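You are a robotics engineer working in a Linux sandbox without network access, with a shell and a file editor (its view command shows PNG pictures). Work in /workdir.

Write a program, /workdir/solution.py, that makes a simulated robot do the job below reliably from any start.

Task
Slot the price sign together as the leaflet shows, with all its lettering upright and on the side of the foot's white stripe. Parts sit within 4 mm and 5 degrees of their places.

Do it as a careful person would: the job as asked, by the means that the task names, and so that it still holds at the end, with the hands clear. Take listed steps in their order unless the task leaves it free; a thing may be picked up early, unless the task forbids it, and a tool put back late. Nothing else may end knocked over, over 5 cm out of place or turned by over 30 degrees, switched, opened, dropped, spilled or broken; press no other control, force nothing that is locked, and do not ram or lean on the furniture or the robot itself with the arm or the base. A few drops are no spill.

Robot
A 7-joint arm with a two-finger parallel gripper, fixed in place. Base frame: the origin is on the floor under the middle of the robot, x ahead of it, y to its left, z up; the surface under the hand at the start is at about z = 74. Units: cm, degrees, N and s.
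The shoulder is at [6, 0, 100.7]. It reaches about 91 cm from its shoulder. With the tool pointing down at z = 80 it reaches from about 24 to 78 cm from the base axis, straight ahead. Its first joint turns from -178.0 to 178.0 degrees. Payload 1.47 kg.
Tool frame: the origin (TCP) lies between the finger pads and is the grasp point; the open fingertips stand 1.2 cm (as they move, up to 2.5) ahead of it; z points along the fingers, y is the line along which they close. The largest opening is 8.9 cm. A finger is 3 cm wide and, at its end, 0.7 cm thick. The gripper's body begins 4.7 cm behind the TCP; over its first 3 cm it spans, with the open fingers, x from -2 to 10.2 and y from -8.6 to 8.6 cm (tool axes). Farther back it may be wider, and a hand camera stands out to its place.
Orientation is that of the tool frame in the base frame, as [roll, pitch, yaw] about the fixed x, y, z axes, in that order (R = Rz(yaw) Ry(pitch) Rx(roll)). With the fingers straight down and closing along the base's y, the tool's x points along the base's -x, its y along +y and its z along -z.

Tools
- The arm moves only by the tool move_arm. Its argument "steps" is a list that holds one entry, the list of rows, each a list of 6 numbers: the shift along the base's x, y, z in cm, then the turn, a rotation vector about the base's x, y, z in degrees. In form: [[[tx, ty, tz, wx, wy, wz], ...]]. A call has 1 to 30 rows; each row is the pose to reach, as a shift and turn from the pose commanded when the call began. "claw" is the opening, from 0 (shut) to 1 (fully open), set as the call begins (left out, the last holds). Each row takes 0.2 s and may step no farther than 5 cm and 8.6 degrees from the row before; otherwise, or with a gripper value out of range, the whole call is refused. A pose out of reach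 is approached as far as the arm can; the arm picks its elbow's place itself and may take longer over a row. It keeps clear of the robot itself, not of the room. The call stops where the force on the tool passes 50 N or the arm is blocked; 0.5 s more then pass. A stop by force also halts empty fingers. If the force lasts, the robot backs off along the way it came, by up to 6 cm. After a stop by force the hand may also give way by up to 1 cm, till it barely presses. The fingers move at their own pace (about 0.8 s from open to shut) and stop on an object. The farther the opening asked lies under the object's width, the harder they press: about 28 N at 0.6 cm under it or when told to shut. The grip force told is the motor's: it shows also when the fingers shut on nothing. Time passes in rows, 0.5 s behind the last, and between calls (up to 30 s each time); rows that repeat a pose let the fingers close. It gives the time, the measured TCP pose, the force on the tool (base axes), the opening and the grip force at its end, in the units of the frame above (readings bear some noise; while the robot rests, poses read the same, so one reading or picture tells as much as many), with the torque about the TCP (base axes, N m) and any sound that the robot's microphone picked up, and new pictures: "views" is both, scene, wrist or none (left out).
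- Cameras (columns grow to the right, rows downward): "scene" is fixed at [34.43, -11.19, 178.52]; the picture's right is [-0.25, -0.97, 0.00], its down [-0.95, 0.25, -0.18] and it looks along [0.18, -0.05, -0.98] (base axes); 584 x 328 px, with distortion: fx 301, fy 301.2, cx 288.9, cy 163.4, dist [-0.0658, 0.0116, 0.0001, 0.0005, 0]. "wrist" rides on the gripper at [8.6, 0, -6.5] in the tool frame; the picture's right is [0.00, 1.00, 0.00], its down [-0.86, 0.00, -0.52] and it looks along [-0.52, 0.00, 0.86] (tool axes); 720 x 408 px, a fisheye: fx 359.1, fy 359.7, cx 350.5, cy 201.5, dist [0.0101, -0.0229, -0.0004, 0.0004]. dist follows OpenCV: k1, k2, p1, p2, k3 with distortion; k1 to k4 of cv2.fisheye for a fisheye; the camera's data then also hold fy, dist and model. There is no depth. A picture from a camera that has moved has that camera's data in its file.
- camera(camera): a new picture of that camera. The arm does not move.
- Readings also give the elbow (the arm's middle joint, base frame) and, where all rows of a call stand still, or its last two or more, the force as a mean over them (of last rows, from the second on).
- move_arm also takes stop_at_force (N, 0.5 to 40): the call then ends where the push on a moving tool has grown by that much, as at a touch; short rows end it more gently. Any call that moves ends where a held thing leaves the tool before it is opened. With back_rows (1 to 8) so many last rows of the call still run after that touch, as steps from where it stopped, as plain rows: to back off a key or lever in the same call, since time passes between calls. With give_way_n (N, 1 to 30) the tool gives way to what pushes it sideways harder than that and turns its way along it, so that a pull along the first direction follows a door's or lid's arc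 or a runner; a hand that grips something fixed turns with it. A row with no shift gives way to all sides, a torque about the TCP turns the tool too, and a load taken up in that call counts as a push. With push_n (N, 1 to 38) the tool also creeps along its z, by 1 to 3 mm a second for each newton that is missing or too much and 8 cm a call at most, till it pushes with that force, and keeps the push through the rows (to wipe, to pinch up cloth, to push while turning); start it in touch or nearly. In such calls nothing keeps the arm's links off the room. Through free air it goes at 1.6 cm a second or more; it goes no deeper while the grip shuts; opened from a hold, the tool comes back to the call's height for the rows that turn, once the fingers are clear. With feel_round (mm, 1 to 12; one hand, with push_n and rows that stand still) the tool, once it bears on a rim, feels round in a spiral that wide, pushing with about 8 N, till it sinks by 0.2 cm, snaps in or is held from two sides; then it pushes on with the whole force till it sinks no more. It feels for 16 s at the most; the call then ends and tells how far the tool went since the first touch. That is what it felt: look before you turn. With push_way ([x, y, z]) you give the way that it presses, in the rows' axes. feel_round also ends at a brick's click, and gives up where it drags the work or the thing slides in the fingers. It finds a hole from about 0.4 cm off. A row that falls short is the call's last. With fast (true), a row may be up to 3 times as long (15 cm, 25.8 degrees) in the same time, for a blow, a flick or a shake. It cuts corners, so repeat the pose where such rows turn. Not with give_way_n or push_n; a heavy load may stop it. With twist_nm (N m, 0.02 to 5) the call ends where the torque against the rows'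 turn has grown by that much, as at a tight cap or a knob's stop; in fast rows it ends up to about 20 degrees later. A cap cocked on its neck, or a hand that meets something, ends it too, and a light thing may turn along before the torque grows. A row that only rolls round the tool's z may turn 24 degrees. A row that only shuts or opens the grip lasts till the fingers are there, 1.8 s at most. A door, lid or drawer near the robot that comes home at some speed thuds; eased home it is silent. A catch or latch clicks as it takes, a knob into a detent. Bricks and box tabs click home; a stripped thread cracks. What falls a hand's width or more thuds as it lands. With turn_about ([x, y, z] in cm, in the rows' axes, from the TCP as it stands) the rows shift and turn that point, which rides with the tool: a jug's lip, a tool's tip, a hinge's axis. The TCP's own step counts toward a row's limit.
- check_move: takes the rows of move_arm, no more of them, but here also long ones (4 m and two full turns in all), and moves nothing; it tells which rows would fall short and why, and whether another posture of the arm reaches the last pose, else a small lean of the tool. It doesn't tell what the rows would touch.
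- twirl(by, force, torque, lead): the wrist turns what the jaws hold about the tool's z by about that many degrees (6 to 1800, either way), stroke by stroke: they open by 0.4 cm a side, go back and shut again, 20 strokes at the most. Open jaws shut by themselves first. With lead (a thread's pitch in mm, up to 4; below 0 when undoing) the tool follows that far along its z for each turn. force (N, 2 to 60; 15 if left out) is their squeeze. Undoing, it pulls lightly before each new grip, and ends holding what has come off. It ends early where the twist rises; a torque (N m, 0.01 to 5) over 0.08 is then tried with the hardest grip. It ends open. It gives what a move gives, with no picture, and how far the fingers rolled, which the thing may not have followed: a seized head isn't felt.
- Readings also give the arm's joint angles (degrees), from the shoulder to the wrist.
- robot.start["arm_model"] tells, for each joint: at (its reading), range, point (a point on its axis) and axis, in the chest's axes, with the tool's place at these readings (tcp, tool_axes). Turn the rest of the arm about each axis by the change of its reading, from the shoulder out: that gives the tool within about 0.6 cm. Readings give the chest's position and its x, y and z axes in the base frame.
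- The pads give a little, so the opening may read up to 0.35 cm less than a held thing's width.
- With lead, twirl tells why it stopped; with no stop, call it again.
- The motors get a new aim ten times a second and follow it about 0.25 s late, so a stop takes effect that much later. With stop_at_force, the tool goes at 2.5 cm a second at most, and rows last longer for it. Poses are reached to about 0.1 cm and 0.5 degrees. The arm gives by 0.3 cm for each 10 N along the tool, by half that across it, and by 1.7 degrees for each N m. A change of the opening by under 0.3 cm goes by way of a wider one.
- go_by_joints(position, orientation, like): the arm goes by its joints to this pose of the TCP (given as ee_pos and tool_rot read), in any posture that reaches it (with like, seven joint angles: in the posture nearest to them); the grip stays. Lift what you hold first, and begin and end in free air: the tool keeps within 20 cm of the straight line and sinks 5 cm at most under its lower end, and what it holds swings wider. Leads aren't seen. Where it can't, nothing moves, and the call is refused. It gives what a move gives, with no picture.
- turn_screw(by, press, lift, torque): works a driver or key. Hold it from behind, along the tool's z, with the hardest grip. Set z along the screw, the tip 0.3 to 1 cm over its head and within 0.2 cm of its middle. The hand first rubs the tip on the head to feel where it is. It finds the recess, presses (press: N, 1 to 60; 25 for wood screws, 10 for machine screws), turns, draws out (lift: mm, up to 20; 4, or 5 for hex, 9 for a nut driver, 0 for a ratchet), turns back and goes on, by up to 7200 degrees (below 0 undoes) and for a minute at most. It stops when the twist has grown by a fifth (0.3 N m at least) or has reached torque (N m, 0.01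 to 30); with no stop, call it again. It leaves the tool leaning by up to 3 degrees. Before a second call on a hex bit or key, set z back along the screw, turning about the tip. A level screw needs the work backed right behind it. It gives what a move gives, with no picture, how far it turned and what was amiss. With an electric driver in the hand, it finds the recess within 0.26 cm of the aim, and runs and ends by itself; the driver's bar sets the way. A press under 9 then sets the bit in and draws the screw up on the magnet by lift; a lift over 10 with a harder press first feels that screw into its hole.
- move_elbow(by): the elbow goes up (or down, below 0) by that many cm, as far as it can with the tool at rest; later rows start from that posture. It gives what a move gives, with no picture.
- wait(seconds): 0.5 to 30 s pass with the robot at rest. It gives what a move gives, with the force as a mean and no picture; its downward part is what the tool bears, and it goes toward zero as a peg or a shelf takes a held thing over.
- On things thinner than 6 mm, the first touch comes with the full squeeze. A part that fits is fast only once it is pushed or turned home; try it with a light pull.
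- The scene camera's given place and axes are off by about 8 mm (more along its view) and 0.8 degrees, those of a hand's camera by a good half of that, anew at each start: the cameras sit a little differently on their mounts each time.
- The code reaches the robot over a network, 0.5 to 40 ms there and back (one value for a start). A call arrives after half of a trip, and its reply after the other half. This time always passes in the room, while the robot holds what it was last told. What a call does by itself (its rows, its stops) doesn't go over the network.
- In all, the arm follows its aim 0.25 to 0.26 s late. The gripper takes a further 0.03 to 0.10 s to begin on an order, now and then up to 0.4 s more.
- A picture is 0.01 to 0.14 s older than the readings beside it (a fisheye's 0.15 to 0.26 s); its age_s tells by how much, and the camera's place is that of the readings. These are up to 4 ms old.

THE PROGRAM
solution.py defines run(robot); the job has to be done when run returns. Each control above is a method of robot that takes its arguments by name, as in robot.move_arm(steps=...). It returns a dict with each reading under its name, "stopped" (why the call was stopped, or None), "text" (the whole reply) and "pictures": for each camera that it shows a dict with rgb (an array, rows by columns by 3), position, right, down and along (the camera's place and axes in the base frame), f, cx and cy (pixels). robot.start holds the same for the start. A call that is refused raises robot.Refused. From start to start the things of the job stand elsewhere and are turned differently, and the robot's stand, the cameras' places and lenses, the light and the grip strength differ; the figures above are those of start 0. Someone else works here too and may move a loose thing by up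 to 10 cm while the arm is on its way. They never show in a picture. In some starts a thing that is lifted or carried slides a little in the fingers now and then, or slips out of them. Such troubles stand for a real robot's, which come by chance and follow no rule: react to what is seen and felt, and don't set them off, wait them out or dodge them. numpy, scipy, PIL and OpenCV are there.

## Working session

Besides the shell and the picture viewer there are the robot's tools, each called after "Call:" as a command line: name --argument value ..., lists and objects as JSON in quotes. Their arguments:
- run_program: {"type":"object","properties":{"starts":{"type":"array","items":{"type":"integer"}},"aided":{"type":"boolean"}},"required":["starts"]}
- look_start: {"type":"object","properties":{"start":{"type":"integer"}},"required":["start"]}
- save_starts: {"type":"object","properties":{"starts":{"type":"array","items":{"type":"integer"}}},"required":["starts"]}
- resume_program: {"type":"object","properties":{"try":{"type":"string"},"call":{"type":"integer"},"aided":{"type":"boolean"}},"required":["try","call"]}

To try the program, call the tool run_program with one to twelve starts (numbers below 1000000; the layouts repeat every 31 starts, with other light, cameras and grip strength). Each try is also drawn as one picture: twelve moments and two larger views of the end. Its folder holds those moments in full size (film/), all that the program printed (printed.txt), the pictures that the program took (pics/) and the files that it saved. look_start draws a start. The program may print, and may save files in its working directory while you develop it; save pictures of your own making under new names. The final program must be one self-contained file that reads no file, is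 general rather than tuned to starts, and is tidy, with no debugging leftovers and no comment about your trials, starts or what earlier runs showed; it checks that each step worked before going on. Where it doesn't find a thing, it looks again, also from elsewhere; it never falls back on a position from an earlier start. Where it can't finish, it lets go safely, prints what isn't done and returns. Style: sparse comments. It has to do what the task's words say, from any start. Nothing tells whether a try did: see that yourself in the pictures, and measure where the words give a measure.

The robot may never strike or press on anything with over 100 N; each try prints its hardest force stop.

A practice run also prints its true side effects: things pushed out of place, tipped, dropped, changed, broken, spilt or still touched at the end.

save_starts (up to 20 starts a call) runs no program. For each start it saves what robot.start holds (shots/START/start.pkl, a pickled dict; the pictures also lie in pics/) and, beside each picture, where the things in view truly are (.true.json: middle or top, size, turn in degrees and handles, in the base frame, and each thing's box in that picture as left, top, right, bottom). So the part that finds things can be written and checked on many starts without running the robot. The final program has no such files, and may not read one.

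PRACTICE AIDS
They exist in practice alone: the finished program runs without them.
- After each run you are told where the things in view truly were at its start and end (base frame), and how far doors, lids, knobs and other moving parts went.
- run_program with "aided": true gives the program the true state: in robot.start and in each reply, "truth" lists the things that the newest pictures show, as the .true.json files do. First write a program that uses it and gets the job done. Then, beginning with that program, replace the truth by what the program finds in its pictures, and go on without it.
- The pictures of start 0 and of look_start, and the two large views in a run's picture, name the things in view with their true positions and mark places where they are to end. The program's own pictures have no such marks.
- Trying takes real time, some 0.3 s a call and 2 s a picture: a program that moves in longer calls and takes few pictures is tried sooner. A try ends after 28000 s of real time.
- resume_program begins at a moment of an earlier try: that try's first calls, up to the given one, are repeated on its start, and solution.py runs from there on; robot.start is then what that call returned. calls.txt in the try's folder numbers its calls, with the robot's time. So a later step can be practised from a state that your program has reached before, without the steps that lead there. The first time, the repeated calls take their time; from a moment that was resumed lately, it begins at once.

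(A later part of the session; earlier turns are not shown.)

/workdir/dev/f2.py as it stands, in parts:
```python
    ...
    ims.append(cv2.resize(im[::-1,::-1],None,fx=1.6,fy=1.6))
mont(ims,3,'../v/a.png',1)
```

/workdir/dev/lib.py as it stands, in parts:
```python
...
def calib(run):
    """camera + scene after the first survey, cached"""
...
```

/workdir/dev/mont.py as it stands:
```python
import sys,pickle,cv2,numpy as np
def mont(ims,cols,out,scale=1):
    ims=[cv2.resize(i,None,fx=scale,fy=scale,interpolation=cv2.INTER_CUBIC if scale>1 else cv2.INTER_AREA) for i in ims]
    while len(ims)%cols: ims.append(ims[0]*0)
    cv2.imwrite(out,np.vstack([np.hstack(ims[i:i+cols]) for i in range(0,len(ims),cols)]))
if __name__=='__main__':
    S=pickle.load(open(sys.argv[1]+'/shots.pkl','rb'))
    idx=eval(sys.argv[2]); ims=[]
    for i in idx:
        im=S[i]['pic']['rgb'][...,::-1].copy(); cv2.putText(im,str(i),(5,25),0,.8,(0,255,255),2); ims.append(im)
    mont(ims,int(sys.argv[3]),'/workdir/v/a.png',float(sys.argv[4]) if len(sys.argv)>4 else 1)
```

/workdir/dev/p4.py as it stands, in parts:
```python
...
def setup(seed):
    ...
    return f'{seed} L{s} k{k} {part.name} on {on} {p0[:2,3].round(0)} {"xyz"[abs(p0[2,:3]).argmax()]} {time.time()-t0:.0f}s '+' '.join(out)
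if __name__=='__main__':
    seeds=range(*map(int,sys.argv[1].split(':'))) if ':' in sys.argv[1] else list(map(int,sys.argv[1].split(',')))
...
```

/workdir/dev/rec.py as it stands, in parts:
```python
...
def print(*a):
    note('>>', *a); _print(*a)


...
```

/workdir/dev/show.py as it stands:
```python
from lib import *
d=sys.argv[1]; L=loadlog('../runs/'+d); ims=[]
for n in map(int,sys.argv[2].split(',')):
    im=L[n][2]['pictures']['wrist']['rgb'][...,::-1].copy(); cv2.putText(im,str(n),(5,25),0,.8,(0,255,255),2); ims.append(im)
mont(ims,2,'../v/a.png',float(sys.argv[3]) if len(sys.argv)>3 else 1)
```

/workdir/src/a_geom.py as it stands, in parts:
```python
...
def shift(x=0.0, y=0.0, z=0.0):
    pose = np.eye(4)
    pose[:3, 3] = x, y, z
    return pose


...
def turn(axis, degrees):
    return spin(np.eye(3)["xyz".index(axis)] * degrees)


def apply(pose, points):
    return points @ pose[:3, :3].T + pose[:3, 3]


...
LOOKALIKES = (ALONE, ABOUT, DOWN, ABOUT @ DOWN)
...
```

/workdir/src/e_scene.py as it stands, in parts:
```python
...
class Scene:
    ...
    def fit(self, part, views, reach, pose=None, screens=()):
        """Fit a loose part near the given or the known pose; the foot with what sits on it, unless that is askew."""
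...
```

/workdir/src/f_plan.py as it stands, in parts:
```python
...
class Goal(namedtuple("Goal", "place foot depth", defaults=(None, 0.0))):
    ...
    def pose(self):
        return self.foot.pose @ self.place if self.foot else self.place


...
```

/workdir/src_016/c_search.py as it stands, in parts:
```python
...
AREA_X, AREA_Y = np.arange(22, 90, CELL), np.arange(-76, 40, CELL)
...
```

View /workdir/v/b.png

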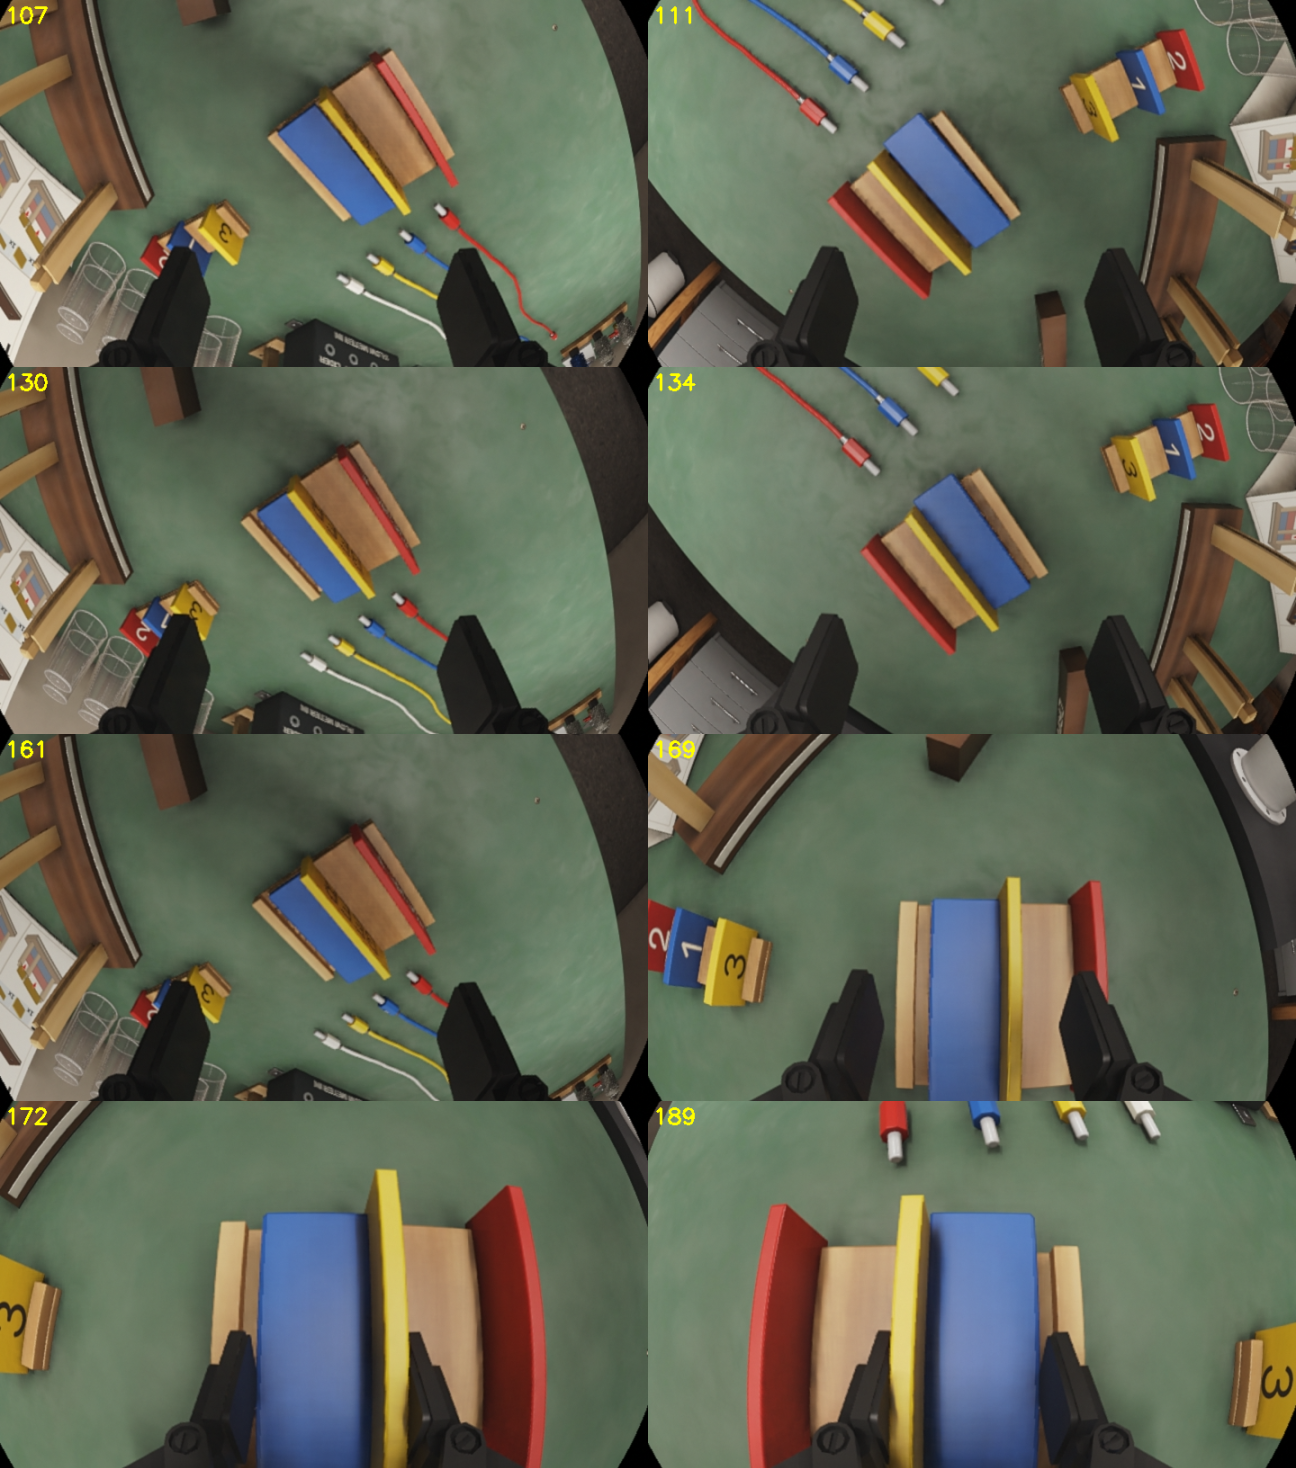

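View /workdir/v/a.png

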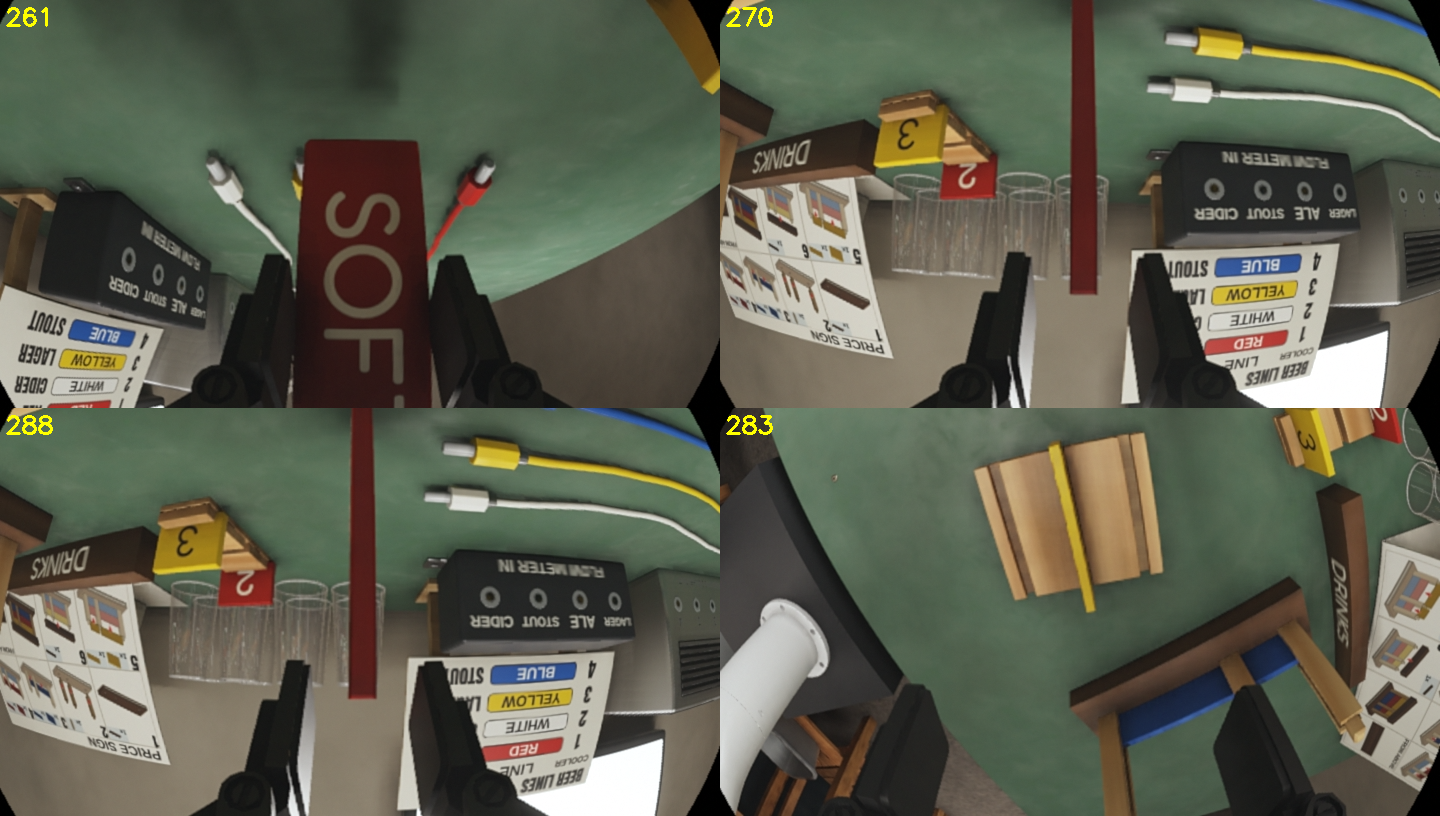

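```bash
cd /workdir/dev && sed -n 20,60p lib.py; grep -n -B32 -A3 "MEND red price slat inf" ../runs/021_start5/trace.txt | cut -c1-210 | head -70
```

```text
def loadlog(d):
    log=pickle.load(open(d+'/log.pkl','rb'))
    for _,_,r in log:
        if isinstance(r,dict):
            for p in (r.get('pictures') or {}).values():
                if isinstance(p['rgb'],bytes): p['rgb']=cv2.imdecode(np.frombuffer(p['rgb'],'u1'),1)
    return log
def toolof(r):
    T=shift(*r['ee_pos']); T[:3,:3]=Rotation.from_euler('xyz',r['tool_rot'],degrees=True).as_matrix(); return T
def logviews(d,cam,start=False):
    out=[]
    for n,(name,kw,r) in enumerate(loadlog(d)):
        if isinstance(r,dict) and 'wrist' in (r.get('pictures') or {}) and 'ee_pos' in r and (start or n):
            v=View(cam,r['pictures']['wrist'],toolof(r),r['gripper_width']); v.n=n; out.append(v)
    return out
def note(*a): print(*a)
def calib(run):
    """camera + scene after the first survey, cached"""
    f=f'../runs/{run}/calib.pkl'
    cam=Camera(); V=logviews('../runs/'+run,cam); sc=Scene(cam)
    if os.path.exists(f):
        d=pickle.load(open(f,'rb')); cam.__dict__.update(d[0])
        for p,(pose,k) in zip(sc.parts,d[1]): p.pose,p.facing_known=pose,k
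        sc.free=d[2]
    else:
        v=V[:4]; sc.get_bearings(v); lost=sc.update(v,list(sc.parts)); sc.calibrate(V[:6],(0.6,0.3)); sc.update(v,lost); sc.chart_table(v); sc.read_facings(v)
        pickle.dump((cam.__dict__,[(p.pose,p.facing_known) for p in sc.parts],sc.free),open(f,'wb'))
    return cam,sc,{v.n:v for v in V}
267-SLID [-0. -0.  1.]
268-sign [ 0.03  0.02 -0.   -0.   -0.   -0.29] 948 0.93 0.77
269-   #176 414.9 move [53.88, -19.79, 99.81] [-179.8, 0.1, -90.3] [-18, 8, -4, 102, 0, 69, 67] F [0.0, 0.4, 0.4] w 0.02  stopped in row 7: the held thing left the tool; the commande 
270-   #177 416.1 move [53.88, -19.79, 99.81] [-179.8, 0.2, -90.3] [-18, 8, -4, 102, 0, 69, 67] F [-0.25, -0.27, 0.04] w 1.98   
271-   #178 417.2 move [53.72, -19.67, 103.71] [-179.8, 0.2, -90.3] [-18, 7, -4, 96, 0, 76, 67] F [0.7, 0.2, -1.0] w 1.98   
272-   #179 421.4 go_b [64.08, -7.47, 102.75] [179.9, 9.0, 24.6] [-9, 31, 5, 63, -7, 93, -28] F [0.7, 0.5, 0.0] w 1.98   
273-   #180 423.1 move [64.08, -7.49, 102.81] [179.9, 9.0, 24.5] [-9, 31, 5, 63, -7, 93, -28] F [-0.02, 0.11, 0.0] w 8.89 PIC  
274-foot [ 53.98 -12.03  75.4 ] -90.3
275-inspect red price slat [-0.   -0.   -0.06 -0.08 -0.23 -0.01] 66 0.43 0.00
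276-inspect red price slat [-0.   -0.   -0.06 -0.08 -0.23 -0.01] 66 0.43 0.00
277-inspect upright [ 0.02  0.02  0.01  0.05 -0.89 -0.03] 206 0.95 1.00
278-inspect upright [ 0.02  0.01 -0.01 -0.16 -0.1  -0.98] 183 0.95 1.00
279-inspect upright [ 0.02  0.01  0.   -1.61  1.08 -0.33] 141 0.47 1.00
280-inspect upright [ 0.01  0.01 -0.01 -4.27 -1.95 -0.57] 139 0.26 1.00
281-   #181 425.2 go_b [58.69, -7.29, 104.7] [179.9, -3.1, 45.0] [-12, 8, 4, 93, 1, 75, -54] F [0.4, -0.9, 0.1] w 8.89   
282-   #182 426.4 move [58.81, -7.29, 104.73] [180.0, -3.0, 44.9] [-12, 9, 4, 93, 1, 76, -53] F [0.16, -0.32, -0.05] w 8.89 PIC  
283-foot [ 53.99 -12.04  75.4 ] -90.4
284-inspect red price slat [-0.   -0.01 -0.06  0.   -0.48 -0.03] 114 0.41 0.00
285-inspect red price slat [-0.   -0.01 -0.06  0.   -0.48 -0.03] 114 0.41 0.00
286-inspect upright [ 0.03  0.01  0.02  0.1   3.13 -0.01] 351 0.76 0.98
287-   #183 431.4 go_b [51.7, -27.09, 100.51] [-157.8, -6.4, -47.5] [-27, 3, -11, 111, 25, 58, -4] F [0.1, 0.2, -0.6] w 8.89   
288-   #184 432.5 move [51.7, -27.09, 100.51] [-157.8, -6.4, -47.5] [-27, 3, -11, 111, 25, 58, -4] F [-0.09, 0.01, -0.25] w 8.89 PIC  
289-   #185 438.0 go_b [46.6, -17.56, 100.51] [-157.7, -6.7, -137.5] [-19, -18, 2, 134, -21, 48, 131] F [-0.6, -1.0, 0.8] w 8.89   
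290-   #186 439.2 move [46.6, -17.55, 100.51] [-157.7, -6.7, -137.5] [-19, -18, 2, 134, -21, 48, 131] F [0.39, -0.28, 0.22] w 8.89 PIC  
291-   #187 441.9 go_b [52.67, -15.9, 99.54] [-176.6, -28.9, -123.3] [12, 10, -21, 102, -24, 78, 121] F [0.1, -0.2, -0.1] w 8.89   
292-   #188 443.3 go_b [58.75, -6.67, 98.52] [180.0, -63.0, -110.1] [44, 43, -44, 81, -27, 93, 116] F [0.3, -0.1, 0.4] w 8.89   
293-   #189 444.5 move [58.76, -6.69, 98.53] [179.9, -63.1, -110.0] [44, 43, -44, 81, -27, 93, 116] F [-0.02, -0.08, -0.06] w 8.89 PIC  
294-   #190 446.5 go_b [56.77, -15.76, 100.17] [158.7, -17.8, -72.3] [12, 21, -23, 86, -16, 84, 68] F [0.2, 0.3, 0.4] w 8.89   
295-   #191 448.1 go_b [55.59, -21.48, 102.04] [-180.0, -11.0, -45.1] [-18, 4, -3, 106, -4, 59, 25] F [0.3, 0.0, 0.4] w 8.89   
296-   #192 449.3 move [55.63, -21.5, 101.99] [-180.0, -11.0, -45.1] [-18, 4, -3, 106, -4, 59, 25] F [-0.16, 0.15, 0.26] w 8.89 PIC  
297-inspect red price slat [-0.01 -0.04 -0.01  0.44 -1.83 -0.1 ] 182 0.41 0.01
298-inspect red price slat [ 0.   -0.05  2.77  0.32  2.27  0.07] 228 0.40 0.24
299:MEND red price slat inf
300->> Trouble: the red price slat is not in its place
301-   #193 453.6 go_b [55.96, 14.04, 107.99] [179.7, -31.3, 0.1] [7, -13, 10, 124, -11, 40, 25] F [0.4, 0.8, -0.6] w 8.89   
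302-   #194 454.8 move [55.99, 13.99, 107.95] [179.9, -31.2, -0.1] [7, -13, 9, 124, -11, 40, 24] F [0.12, 0.09, 0.03] w 8.89 PIC  
```

```bash
cd /workdir/dev && sed -n 255,268p ../runs/021_start5/trace.txt | cut -c1-210;  sed -n 303,345p ../runs/021_start5/trace.txt | cut -c1-170; cat > t1.py <<'E'
from lib import *
cam,sc,V=calib('021_start22')
p=[p for p in sc.slats if p.name=='red name slat'][0]
for way in LOOKALIKES[:1]:
    p.pose=shift(58.04,15.96,cam.table+7.05)@turn('z',0)@turn('y',90)
    for yaw in (0,90):
      for n in (270,288):
        f=sc.fit(p,[V[n]],0.4,p.pose@turn('x',yaw)); print(yaw,n,f.change,f.seen,f.match,f.tint,f.good)
E
python t1.py; python show.py 021_start5 175,182,184,192
```

```text
   #167 399.9 go_b [73.82, 3.5, 97.75] [-175.1, 0.1, -86.3] [10, 41, -13, 57, 9, 76, 84] F [-0.5, 0.1, -0.2] w 8.85   
   #168 401.4 move [77.28, 3.54, 86.58] [-175.0, 0.0, -86.2] [9, 54, -12, 54, 11, 67, 84] F [0.41, 0.25, -0.3] w 3.36 PIC  
hover [0.04 0.09 0.  ] 0.3426873072824457
   #169 403.4 move [76.9, 3.76, 83.98] [-175.0, 0.0, -86.2] [9, 54, -12, 58, 11, 63, 84] F [0.0, 0.1, -0.8] w 3.36   
   #170 405.6 move [77.14, 3.83, 80.03] [-175.0, 0.0, -86.2] [9, 57, -12, 59, 11, 59, 84] F [0.0, -0.4, -0.1] w 3.36   
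   #171 406.9 move [77.13, 3.84, 80.02] [-175.0, 0.0, -85.9] [9, 57, -11, 59, 11, 59, 83] F [0.05, 0.07, 0.11] w 0.79 PIC  
held red price slat [ 0.05  0.08 -0.03] 94 1.00 0.97
   #172 407.9 move [77.16, 3.83, 81.55] [-175.0, 0.0, -85.9] [9, 56, -12, 58, 11, 60, 83] F [0.4, -0.5, 0.3] w 0.79   
   #173 409.5 move [72.29, 3.52, 101.04] [-175.3, 0.0, -85.9] [11, 37, -13, 58, 9, 79, 84] F [0.5, -0.3, -0.8] w 0.79   
   #174 411.6 go_b [45.91, -19.73, 101.46] [-179.8, 0.1, -90.3] [-20, -6, -5, 116, 0, 70, 64] F [0.6, 0.1, 0.9] w 0.79   
   #175 412.7 move [45.95, -19.71, 101.21] [-179.8, 0.2, -90.3] [-20, -6, -5, 116, 0, 69, 64] F [-0.11, -0.06, -0.28] w 0.79 PIC  
held red price slat [-0.07 -0.01  1.  ] 93 1.00 0.90
SLID [-0. -0.  1.]
sign [ 0.03  0.02 -0.   -0.   -0.   -0.29] 948 0.93 0.77
   #195 457.9 go_b [53.96, -33.92, 108.01] [180.0, -30.8, 0.1] [-31, 3, -10, 103, 26, 51, -54] F [-0.2, -0.5, -0.4] w 8.89   
   #196 459.0 move [54.06, -33.93, 108.02] [180.0, -30.8, 0.1] [-31, 3, -10, 103, 26, 51, -54] F [-0.14, 0.08, 0.1] w 8.89 PIC  
   #197 462.9 go_b [55.01, -27.42, 99.51] [-179.9, 0.0, -90.0] [-20, 17, -9, 90, 3, 72, 58] F [0.9, 0.4, -0.3] w 8.89   
   #198 464.0 move [55.01, -27.41, 99.5] [-179.9, 0.0, -90.0] [-20, 17, -9, 90, 3, 72, 58] F [-0.11, -0.16, -0.01] w 8.89 PIC  
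   #199 467.4 go_b [47.01, 1.89, 99.47] [179.8, 0.1, 70.2] [3, -12, -1, 125, 0, 66, -67] F [-0.3, -0.6, -0.3] w 8.89   
   #200 468.5 move [47.03, 1.86, 99.48] [179.9, 0.1, 70.1] [3, -12, -1, 125, 0, 66, -67] F [0.08, -0.4, 0.01] w 8.89 PIC  
trace of red price slat [ 53.96 -19.83  83.7 ]
   #201 476.3 go_b [49.13, -32.91, 98.48] [179.7, -63.0, 70.1] [-63, 42, 9, 69, 43, 107, -126] F [-0.3, -0.3, 0.0] w 8.89   
   #202 478.2 move [49.21, -33.02, 98.48] [179.7, -63.0, 70.1] [-63, 42, 9, 69, 43, 107, -126] F [0.12, -0.09, 0.07] w 8.89 PIC  
   #203 482.2 go_b [46.91, -16.79, 100.43] [157.9, -6.5, 97.4] [-20, -17, -9, 133, 20, 50, -136] F [0.6, 0.3, -0.6] w 8.89   
   #204 483.3 move [46.93, -16.8, 100.43] [157.9, -6.6, 97.3] [-20, -16, -8, 133, 20, 50, -136] F [0.13, 0.04, 0.13] w 8.89 PIC  
   #205 485.1 go_b [53.51, -13.7, 101.15] [179.9, 1.0, 94.8] [-16, 3, 0, 106, -1, 70, -110] F [0.4, 0.4, -0.3] w 8.89   
   #206 486.2 move [53.47, -13.73, 101.12] [179.9, 1.0, 94.8] [-16, 2, 0, 106, 0, 70, -110] F [0.06, -0.35, 0.0] w 8.89 PIC  
   #207 488.9 go_b [56.3, -19.6, 101.98] [179.9, -10.8, 4.8] [-17, 4, -5, 105, 6, 60, -30] F [-0.6, -0.8, -0.2] w 8.89   
   #208 490.0 move [56.3, -19.6, 101.97] [179.8, -10.8, 4.9] [-17, 4, -5, 105, 6, 60, -30] F [0.11, -0.08, 0.2] w 8.89 PIC  
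any way red price slat [ 53.41 -19.97  91.37] [ 0.29  0.26 -0.92] 0.91 lying 0.60 1
read red price slat 0.42643106 0.93305826
survey [('foot', (array([ 54.02, -12.06,  75.4 ]), -90)), ('blue nam', (array([54.05, -8.31, 79.1 ]), -90)), ('blue pri', (array([ 53.97, -19.81,  79.1 ]), -90)), ('red n
mount [ 0.28  0.26 -0.87] [-0.16  0.26  0.16] 73.99682084458411
plan red price slat 0.46 [-0.  0. -1.] [0.  0.  3.1] [0. 0. 0.] 3.2 [-35.29   5.67   2.93 117.51  27.41  54.78  45.94]
   #209 494.6 go_b [52.55, -20.88, 100.68] [-164.3, 17.2, -91.6] [-21, 2, -12, 111, 25, 64, 49] F [-0.8, 0.7, 0.5] w 8.89   
   #210 496.3 move [52.56, -20.87, 100.69] [-164.3, 17.2, -91.6] [-21, 2, -12, 111, 25, 64, 49] F [0.07, -0.12, -0.06] w 3.2 PIC  
hover [-0.11  0.1  -0.  ] 0.5975232582358504
   #211 498.4 move [52.37, -20.7, 98.13] [-164.2, 17.2, -92.0] [-21, 2, -11, 114, 26, 60, 48] F [0.1, -0.4, 0.0] w 3.2   
   #212 500.5 move [52.4, -20.77, 94.11] [-164.3, 17.2, -92.0] [-21, 5, -11, 118, 29, 54, 45] F [-1.1, 0.0, 1.0] w 3.2   
   #213 501.8 move [52.41, -20.76, 94.19] [-164.3, 17.2, -92.0] [-21, 5, -11, 118, 29, 54, 45] F [0.22, 0.26, -0.03] w 0.81 PIC  
held red price slat [0.03 0.07 0.08] 61 1.00 0.70
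   #214 502.9 move [52.47, -20.75, 95.68] [-164.3, 17.2, -92.1] [-21, 4, -11, 116, 28, 56, 46] F [-0.2, -1.3, -0.4] w 0.81   
   #215 504.0 move [52.47, -20.86, 101.96] [-164.4, 17.2, -92.1] [-21, 1, -12, 109, 25, 65, 51] F [-0.3, 0.7, -0.5] w 0.81   
   #216 505.2 go_b [45.94, -19.73, 101.4] [-179.9, 0.2, -90.4] [-17, -6, -8, 115, 0, 70, 64] F [-0.1, 0.7, -0.5] w 0.81   
   #217 506.4 move [45.97, -19.76, 101.15] [180.0, 0.2, -90.4] [-17, -6, -8, 116, 0, 69, 64] F [-0.14, 0.04, -0.25] w 0.81 PIC  
held red price slat [-0.03 -0.    0.01] 93 1.00 0.96
sign [ 0.02 -0.    0.   -0.   -0.   -0.24] 943 0.94 0.77
   #218 509.1 move [53.91, -19.84, 98.71] [180.0, 0.2, -90.4] [-16, 8, -6, 103, 1, 68, 66] F [0.0, 0.5, -1.1] w 0.81   
   #219 510.8 move [53.93, -19.84, 97.39] [180.0, 0.2, -90.4] [-16, 9, -6, 104, 1, 66, 66] F [-0.1, 0.2, -0.2] w 0.81   
lower [-0.03  0.02 10.6 ] [-0.1  0.2 -0.2] False
   #220 517.2 move [53.99, -19.84, 87.53] [180.0, 0.2, -90.4] [-16, 15, -6, 113, 2, 51, 66] F [-0.3, 0.0, -0.5] w 0.81   
lower [0.03 0.02 0.74] [-0.3  0.  -0.5] False
   #221 518.9 move [53.98, -19.92, 86.76] [-179.8, -0.2, -90.4] [-16, 15, -6, 114, 2, 49, 66] F [-0.4, -0.3, 0.9] w 0.81  stopped in row 6: the force on the tool changed 
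lower [ 0.02 -0.06 -0.03] [-0.4 -0.3  0.9] True
   #222 520.0 move [53.94, -19.91, 86.72] [179.7, -0.1, -90.4] [-16, 16, -6, 113, 2, 50, 66] F [-0.15, 0.15, 0.38] w 2.01   
   #223 521.1 move [53.99, -19.79, 90.72] [179.8, -0.1, -90.4] [-15, 13, -7, 111, 1, 56, 66] F [-0.2, 0.0, -0.1] w 2.01   
   #224 525.9 move [54.16, -19.79, 98.4] [-180.0, 0.4, -90.5] [-15, 9, -7, 102, 1, 68, 66] F [0.4, 0.0, -0.2] w 8.88   
0 270 [-5.93 -0.44  0.   -0.    0.    0.24] 47.9999999999912 0.6000246084986792 0.08648152649402618 False
0 288 [-0.11 -0.01  0.   -0.    0.    0.  ] 105.99999999988682 0.20000537941263755 1.0 False
90 270 [-0.47  0.09  0.   -0.    0.   -0.03] 121.9999999998288 0.11764936438220334 0.15000000596046448 False
90 288 [-0.21  0.11  0.    0.    0.    0.02] 124.99999999980861 0.11764723431031196 0.15000000596046448 False
```

View /workdir/v/a.png

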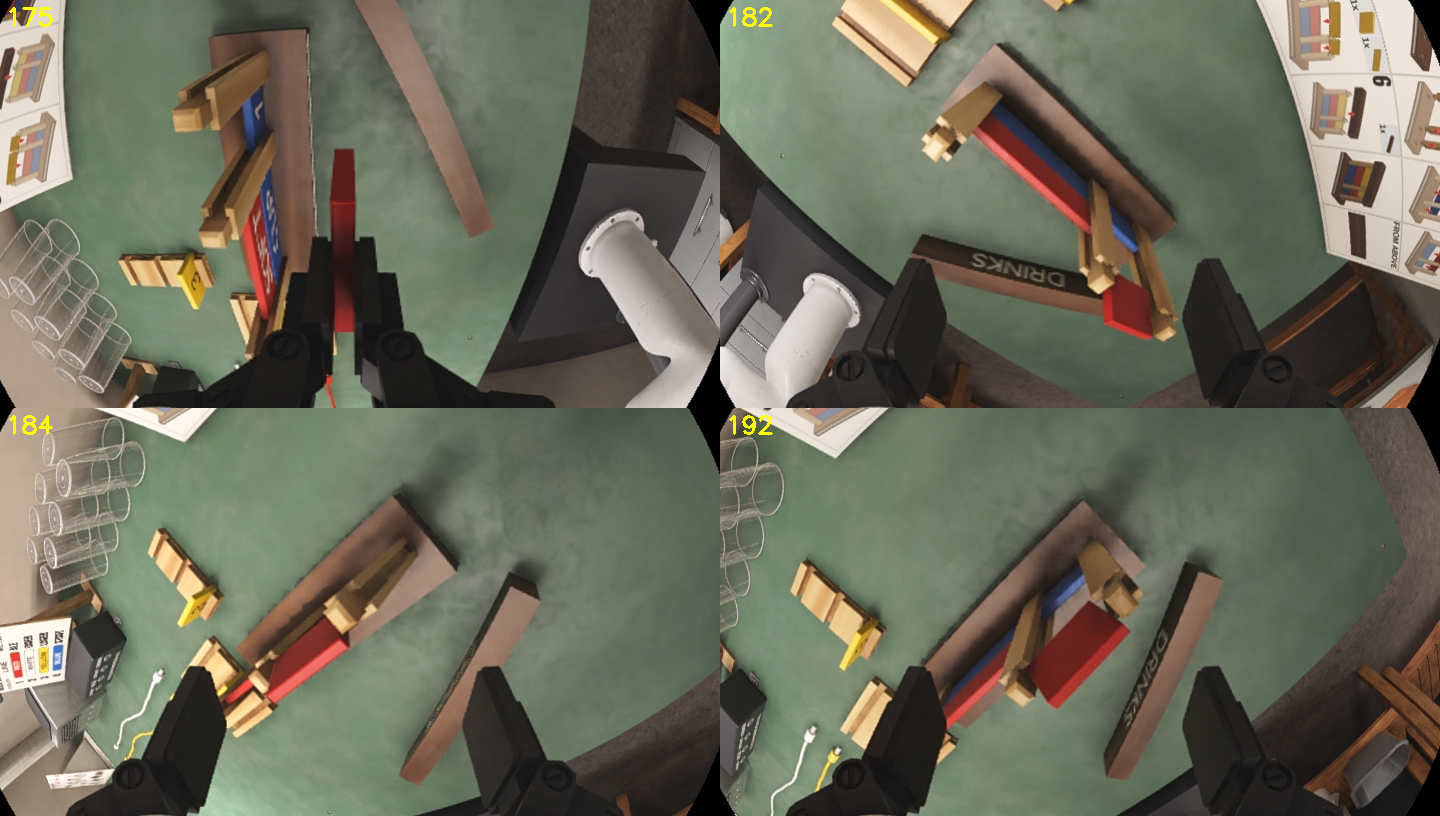

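```bash
cd /workdir/runs && grep -h "any way upright" 01[4-9]*/trace.txt 02*/trace.txt | cut -c1-100 | sort | uniq | head -40; grep -E "TROUBLE|shove" ../dev/mc1.txt; wc -l ../dev/mc1.txt; grep -c upright ../dev/mc1.txt; grep upright ../dev/mc1.txt | grep -c " x "
```

```text
any way upright [ 48.94 -56.57  75.08] [-0.03  1.    0.  ] 0.89 lying 0.90 2
any way upright [ 54.6  -38.15  75.05] [-0.02  1.   -0.  ] 0.91 lying 0.90 2
any way upright [ 55.18 -43.69  75.14] [-1.    0.01  0.  ] 0.90 lying 0.89 3
any way upright [ 58.33 -42.84  75.08] [-0.01 -1.    0.  ] 0.91 lying 0.90 2
any way upright [ 58.62 -48.12  75.49] [-0.31 -0.95 -0.  ] 0.62 lying 0.68 7
any way upright [ 59.82 -38.81  75.12] [-1.   -0.01  0.  ] 0.89 lying 0.87 4
any way upright [ 60.24 -18.4   87.83] [-0.02 -1.   -0.03] 0.51 lying 0.00 1
any way upright [ 61.72 -30.31  75.03] [-0.02  1.   -0.  ] 0.91 lying 0.90 3
any way upright [ 62.12 -49.56  75.14] [ 0.01  1.   -0.  ] 0.72 lying 0.79 6
any way upright [ 62.53 -26.96  85.67] [0.21 0.98 0.  ] 0.54 lying 0.00 1
any way upright [ 64.44 -33.37  83.81] [-0. -0. -1.] 0.52 lying 0.25 1
any way upright [ 64.5  -33.35  84.05] [ 0. -0.  1.] 0.62 lying 0.36 1
any way upright [ 65.37 -46.67  75.18] [-0.01  1.    0.  ] 0.90 lying 0.89 2
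any way upright [ 65.64 -46.41  75.17] [ 0.01 -1.   -0.  ] 0.76 lying 0.81 9
any way upright [ 71.79 -37.6   75.21] [-0.99 -0.15 -0.  ] 0.67 lying 0.64 4
any way upright [ 74.65 -43.13  75.13] [-0.04  1.   -0.  ] 0.72 lying 0.73 6
3 L25 k0 upright on table [ 61. -58.] x 27s 0.5 >sign 0.7 >sign shove3 shove3 TROUBLE no shove
4 L22 k9 header on table [ 77. -22.] y 1s TROUBLE no shove
7 L29 k5 red name slat on foot [ 57. -27.] y 2s TROUBLE no shove
30 L3 k1 upright on foot [ 63. -34.] x 42s shove3 shove3 shove3 shove3 shove3 shove3 shove3 TROUBLE the upright can't be taken the right way round
57 L2 k6 red price slat on table [79. -5.] y 1s TROUBLE no shove
61 L13 k3 blue name slat on name slat rest [55.  8.] y 9s TROUBLE no shove
68 L15 k3 blue name slat on name slat rest [61. 22.] y 79s shove9 8.0 >x 3.0 >z 0.6 >sign
81 L1 k3 blue name slat on name slat rest [58.  6.] y 4s TROUBLE no shove
83 L23 k2 upright on table [ 60. -36.] x 41s shove3 shove3 shove3 shove3 shove3 shove3 shove3 TROUBLE the upright can't be taken the right way round
84 L20 k6 red price slat on table [75. -9.] y 3s shove3 shove3 shove3 shove3 shove3 shove3 shove3 TROUBLE the red price slat can't be taken the right way round
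90 ../dev/mc1.txt
24
12
```

```bash
cd /workdir/dev && cat > p6.py <<'E'
from p4 import *
def draw_scene(job,part,title):
    S=5; im=np.full((int(62*S),int(110*S),3),255,'u1'); P=lambda p:(int((38-p[1])*S),int((90-p[0])*S))
    for r in (78,85): cv2.circle(im,P([0,0]),int(r*S),(200,200,200))
    for y,b in zip(AREA_Y,job.camera.back): cv2.circle(im,P([b,y]),0,(0,0,0))
    for p in sorted(job.scene.known,key=lambda p:p.pose[2,3]):
        c={'wood':(60,120,170),'red':(0,0,220),'blue':(220,80,0),'yellow':(0,200,220)}[p.shape.colour]
        pts=cv2.convexHull(np.array([P(q) for q in apply(p.pose,p.shape.corners)]))
        cv2.polylines(im,[pts],True,c,1)
        if p is part: cv2.fillConvexPoly(im,pts,c)
    cv2.putText(im,title,(5,15),0,.5,(0,0,0)); return im
if __name__=='__main__':
    ims=[]
    for seed in map(int,sys.argv[1].split(',')):
        s,k,job,parts,place,part,on=setup(seed); ims.append(draw_scene(job,part,f'{seed} k{k} {on}'))
    mont(ims,3,'../v/a.png',1)
E
python p6.py 3,4,7,30,57,61,81,83,84; grep -E "TROUBLE|shove" ../dev/mc1.txt | tail -n +11
```

```text
(no output)
```

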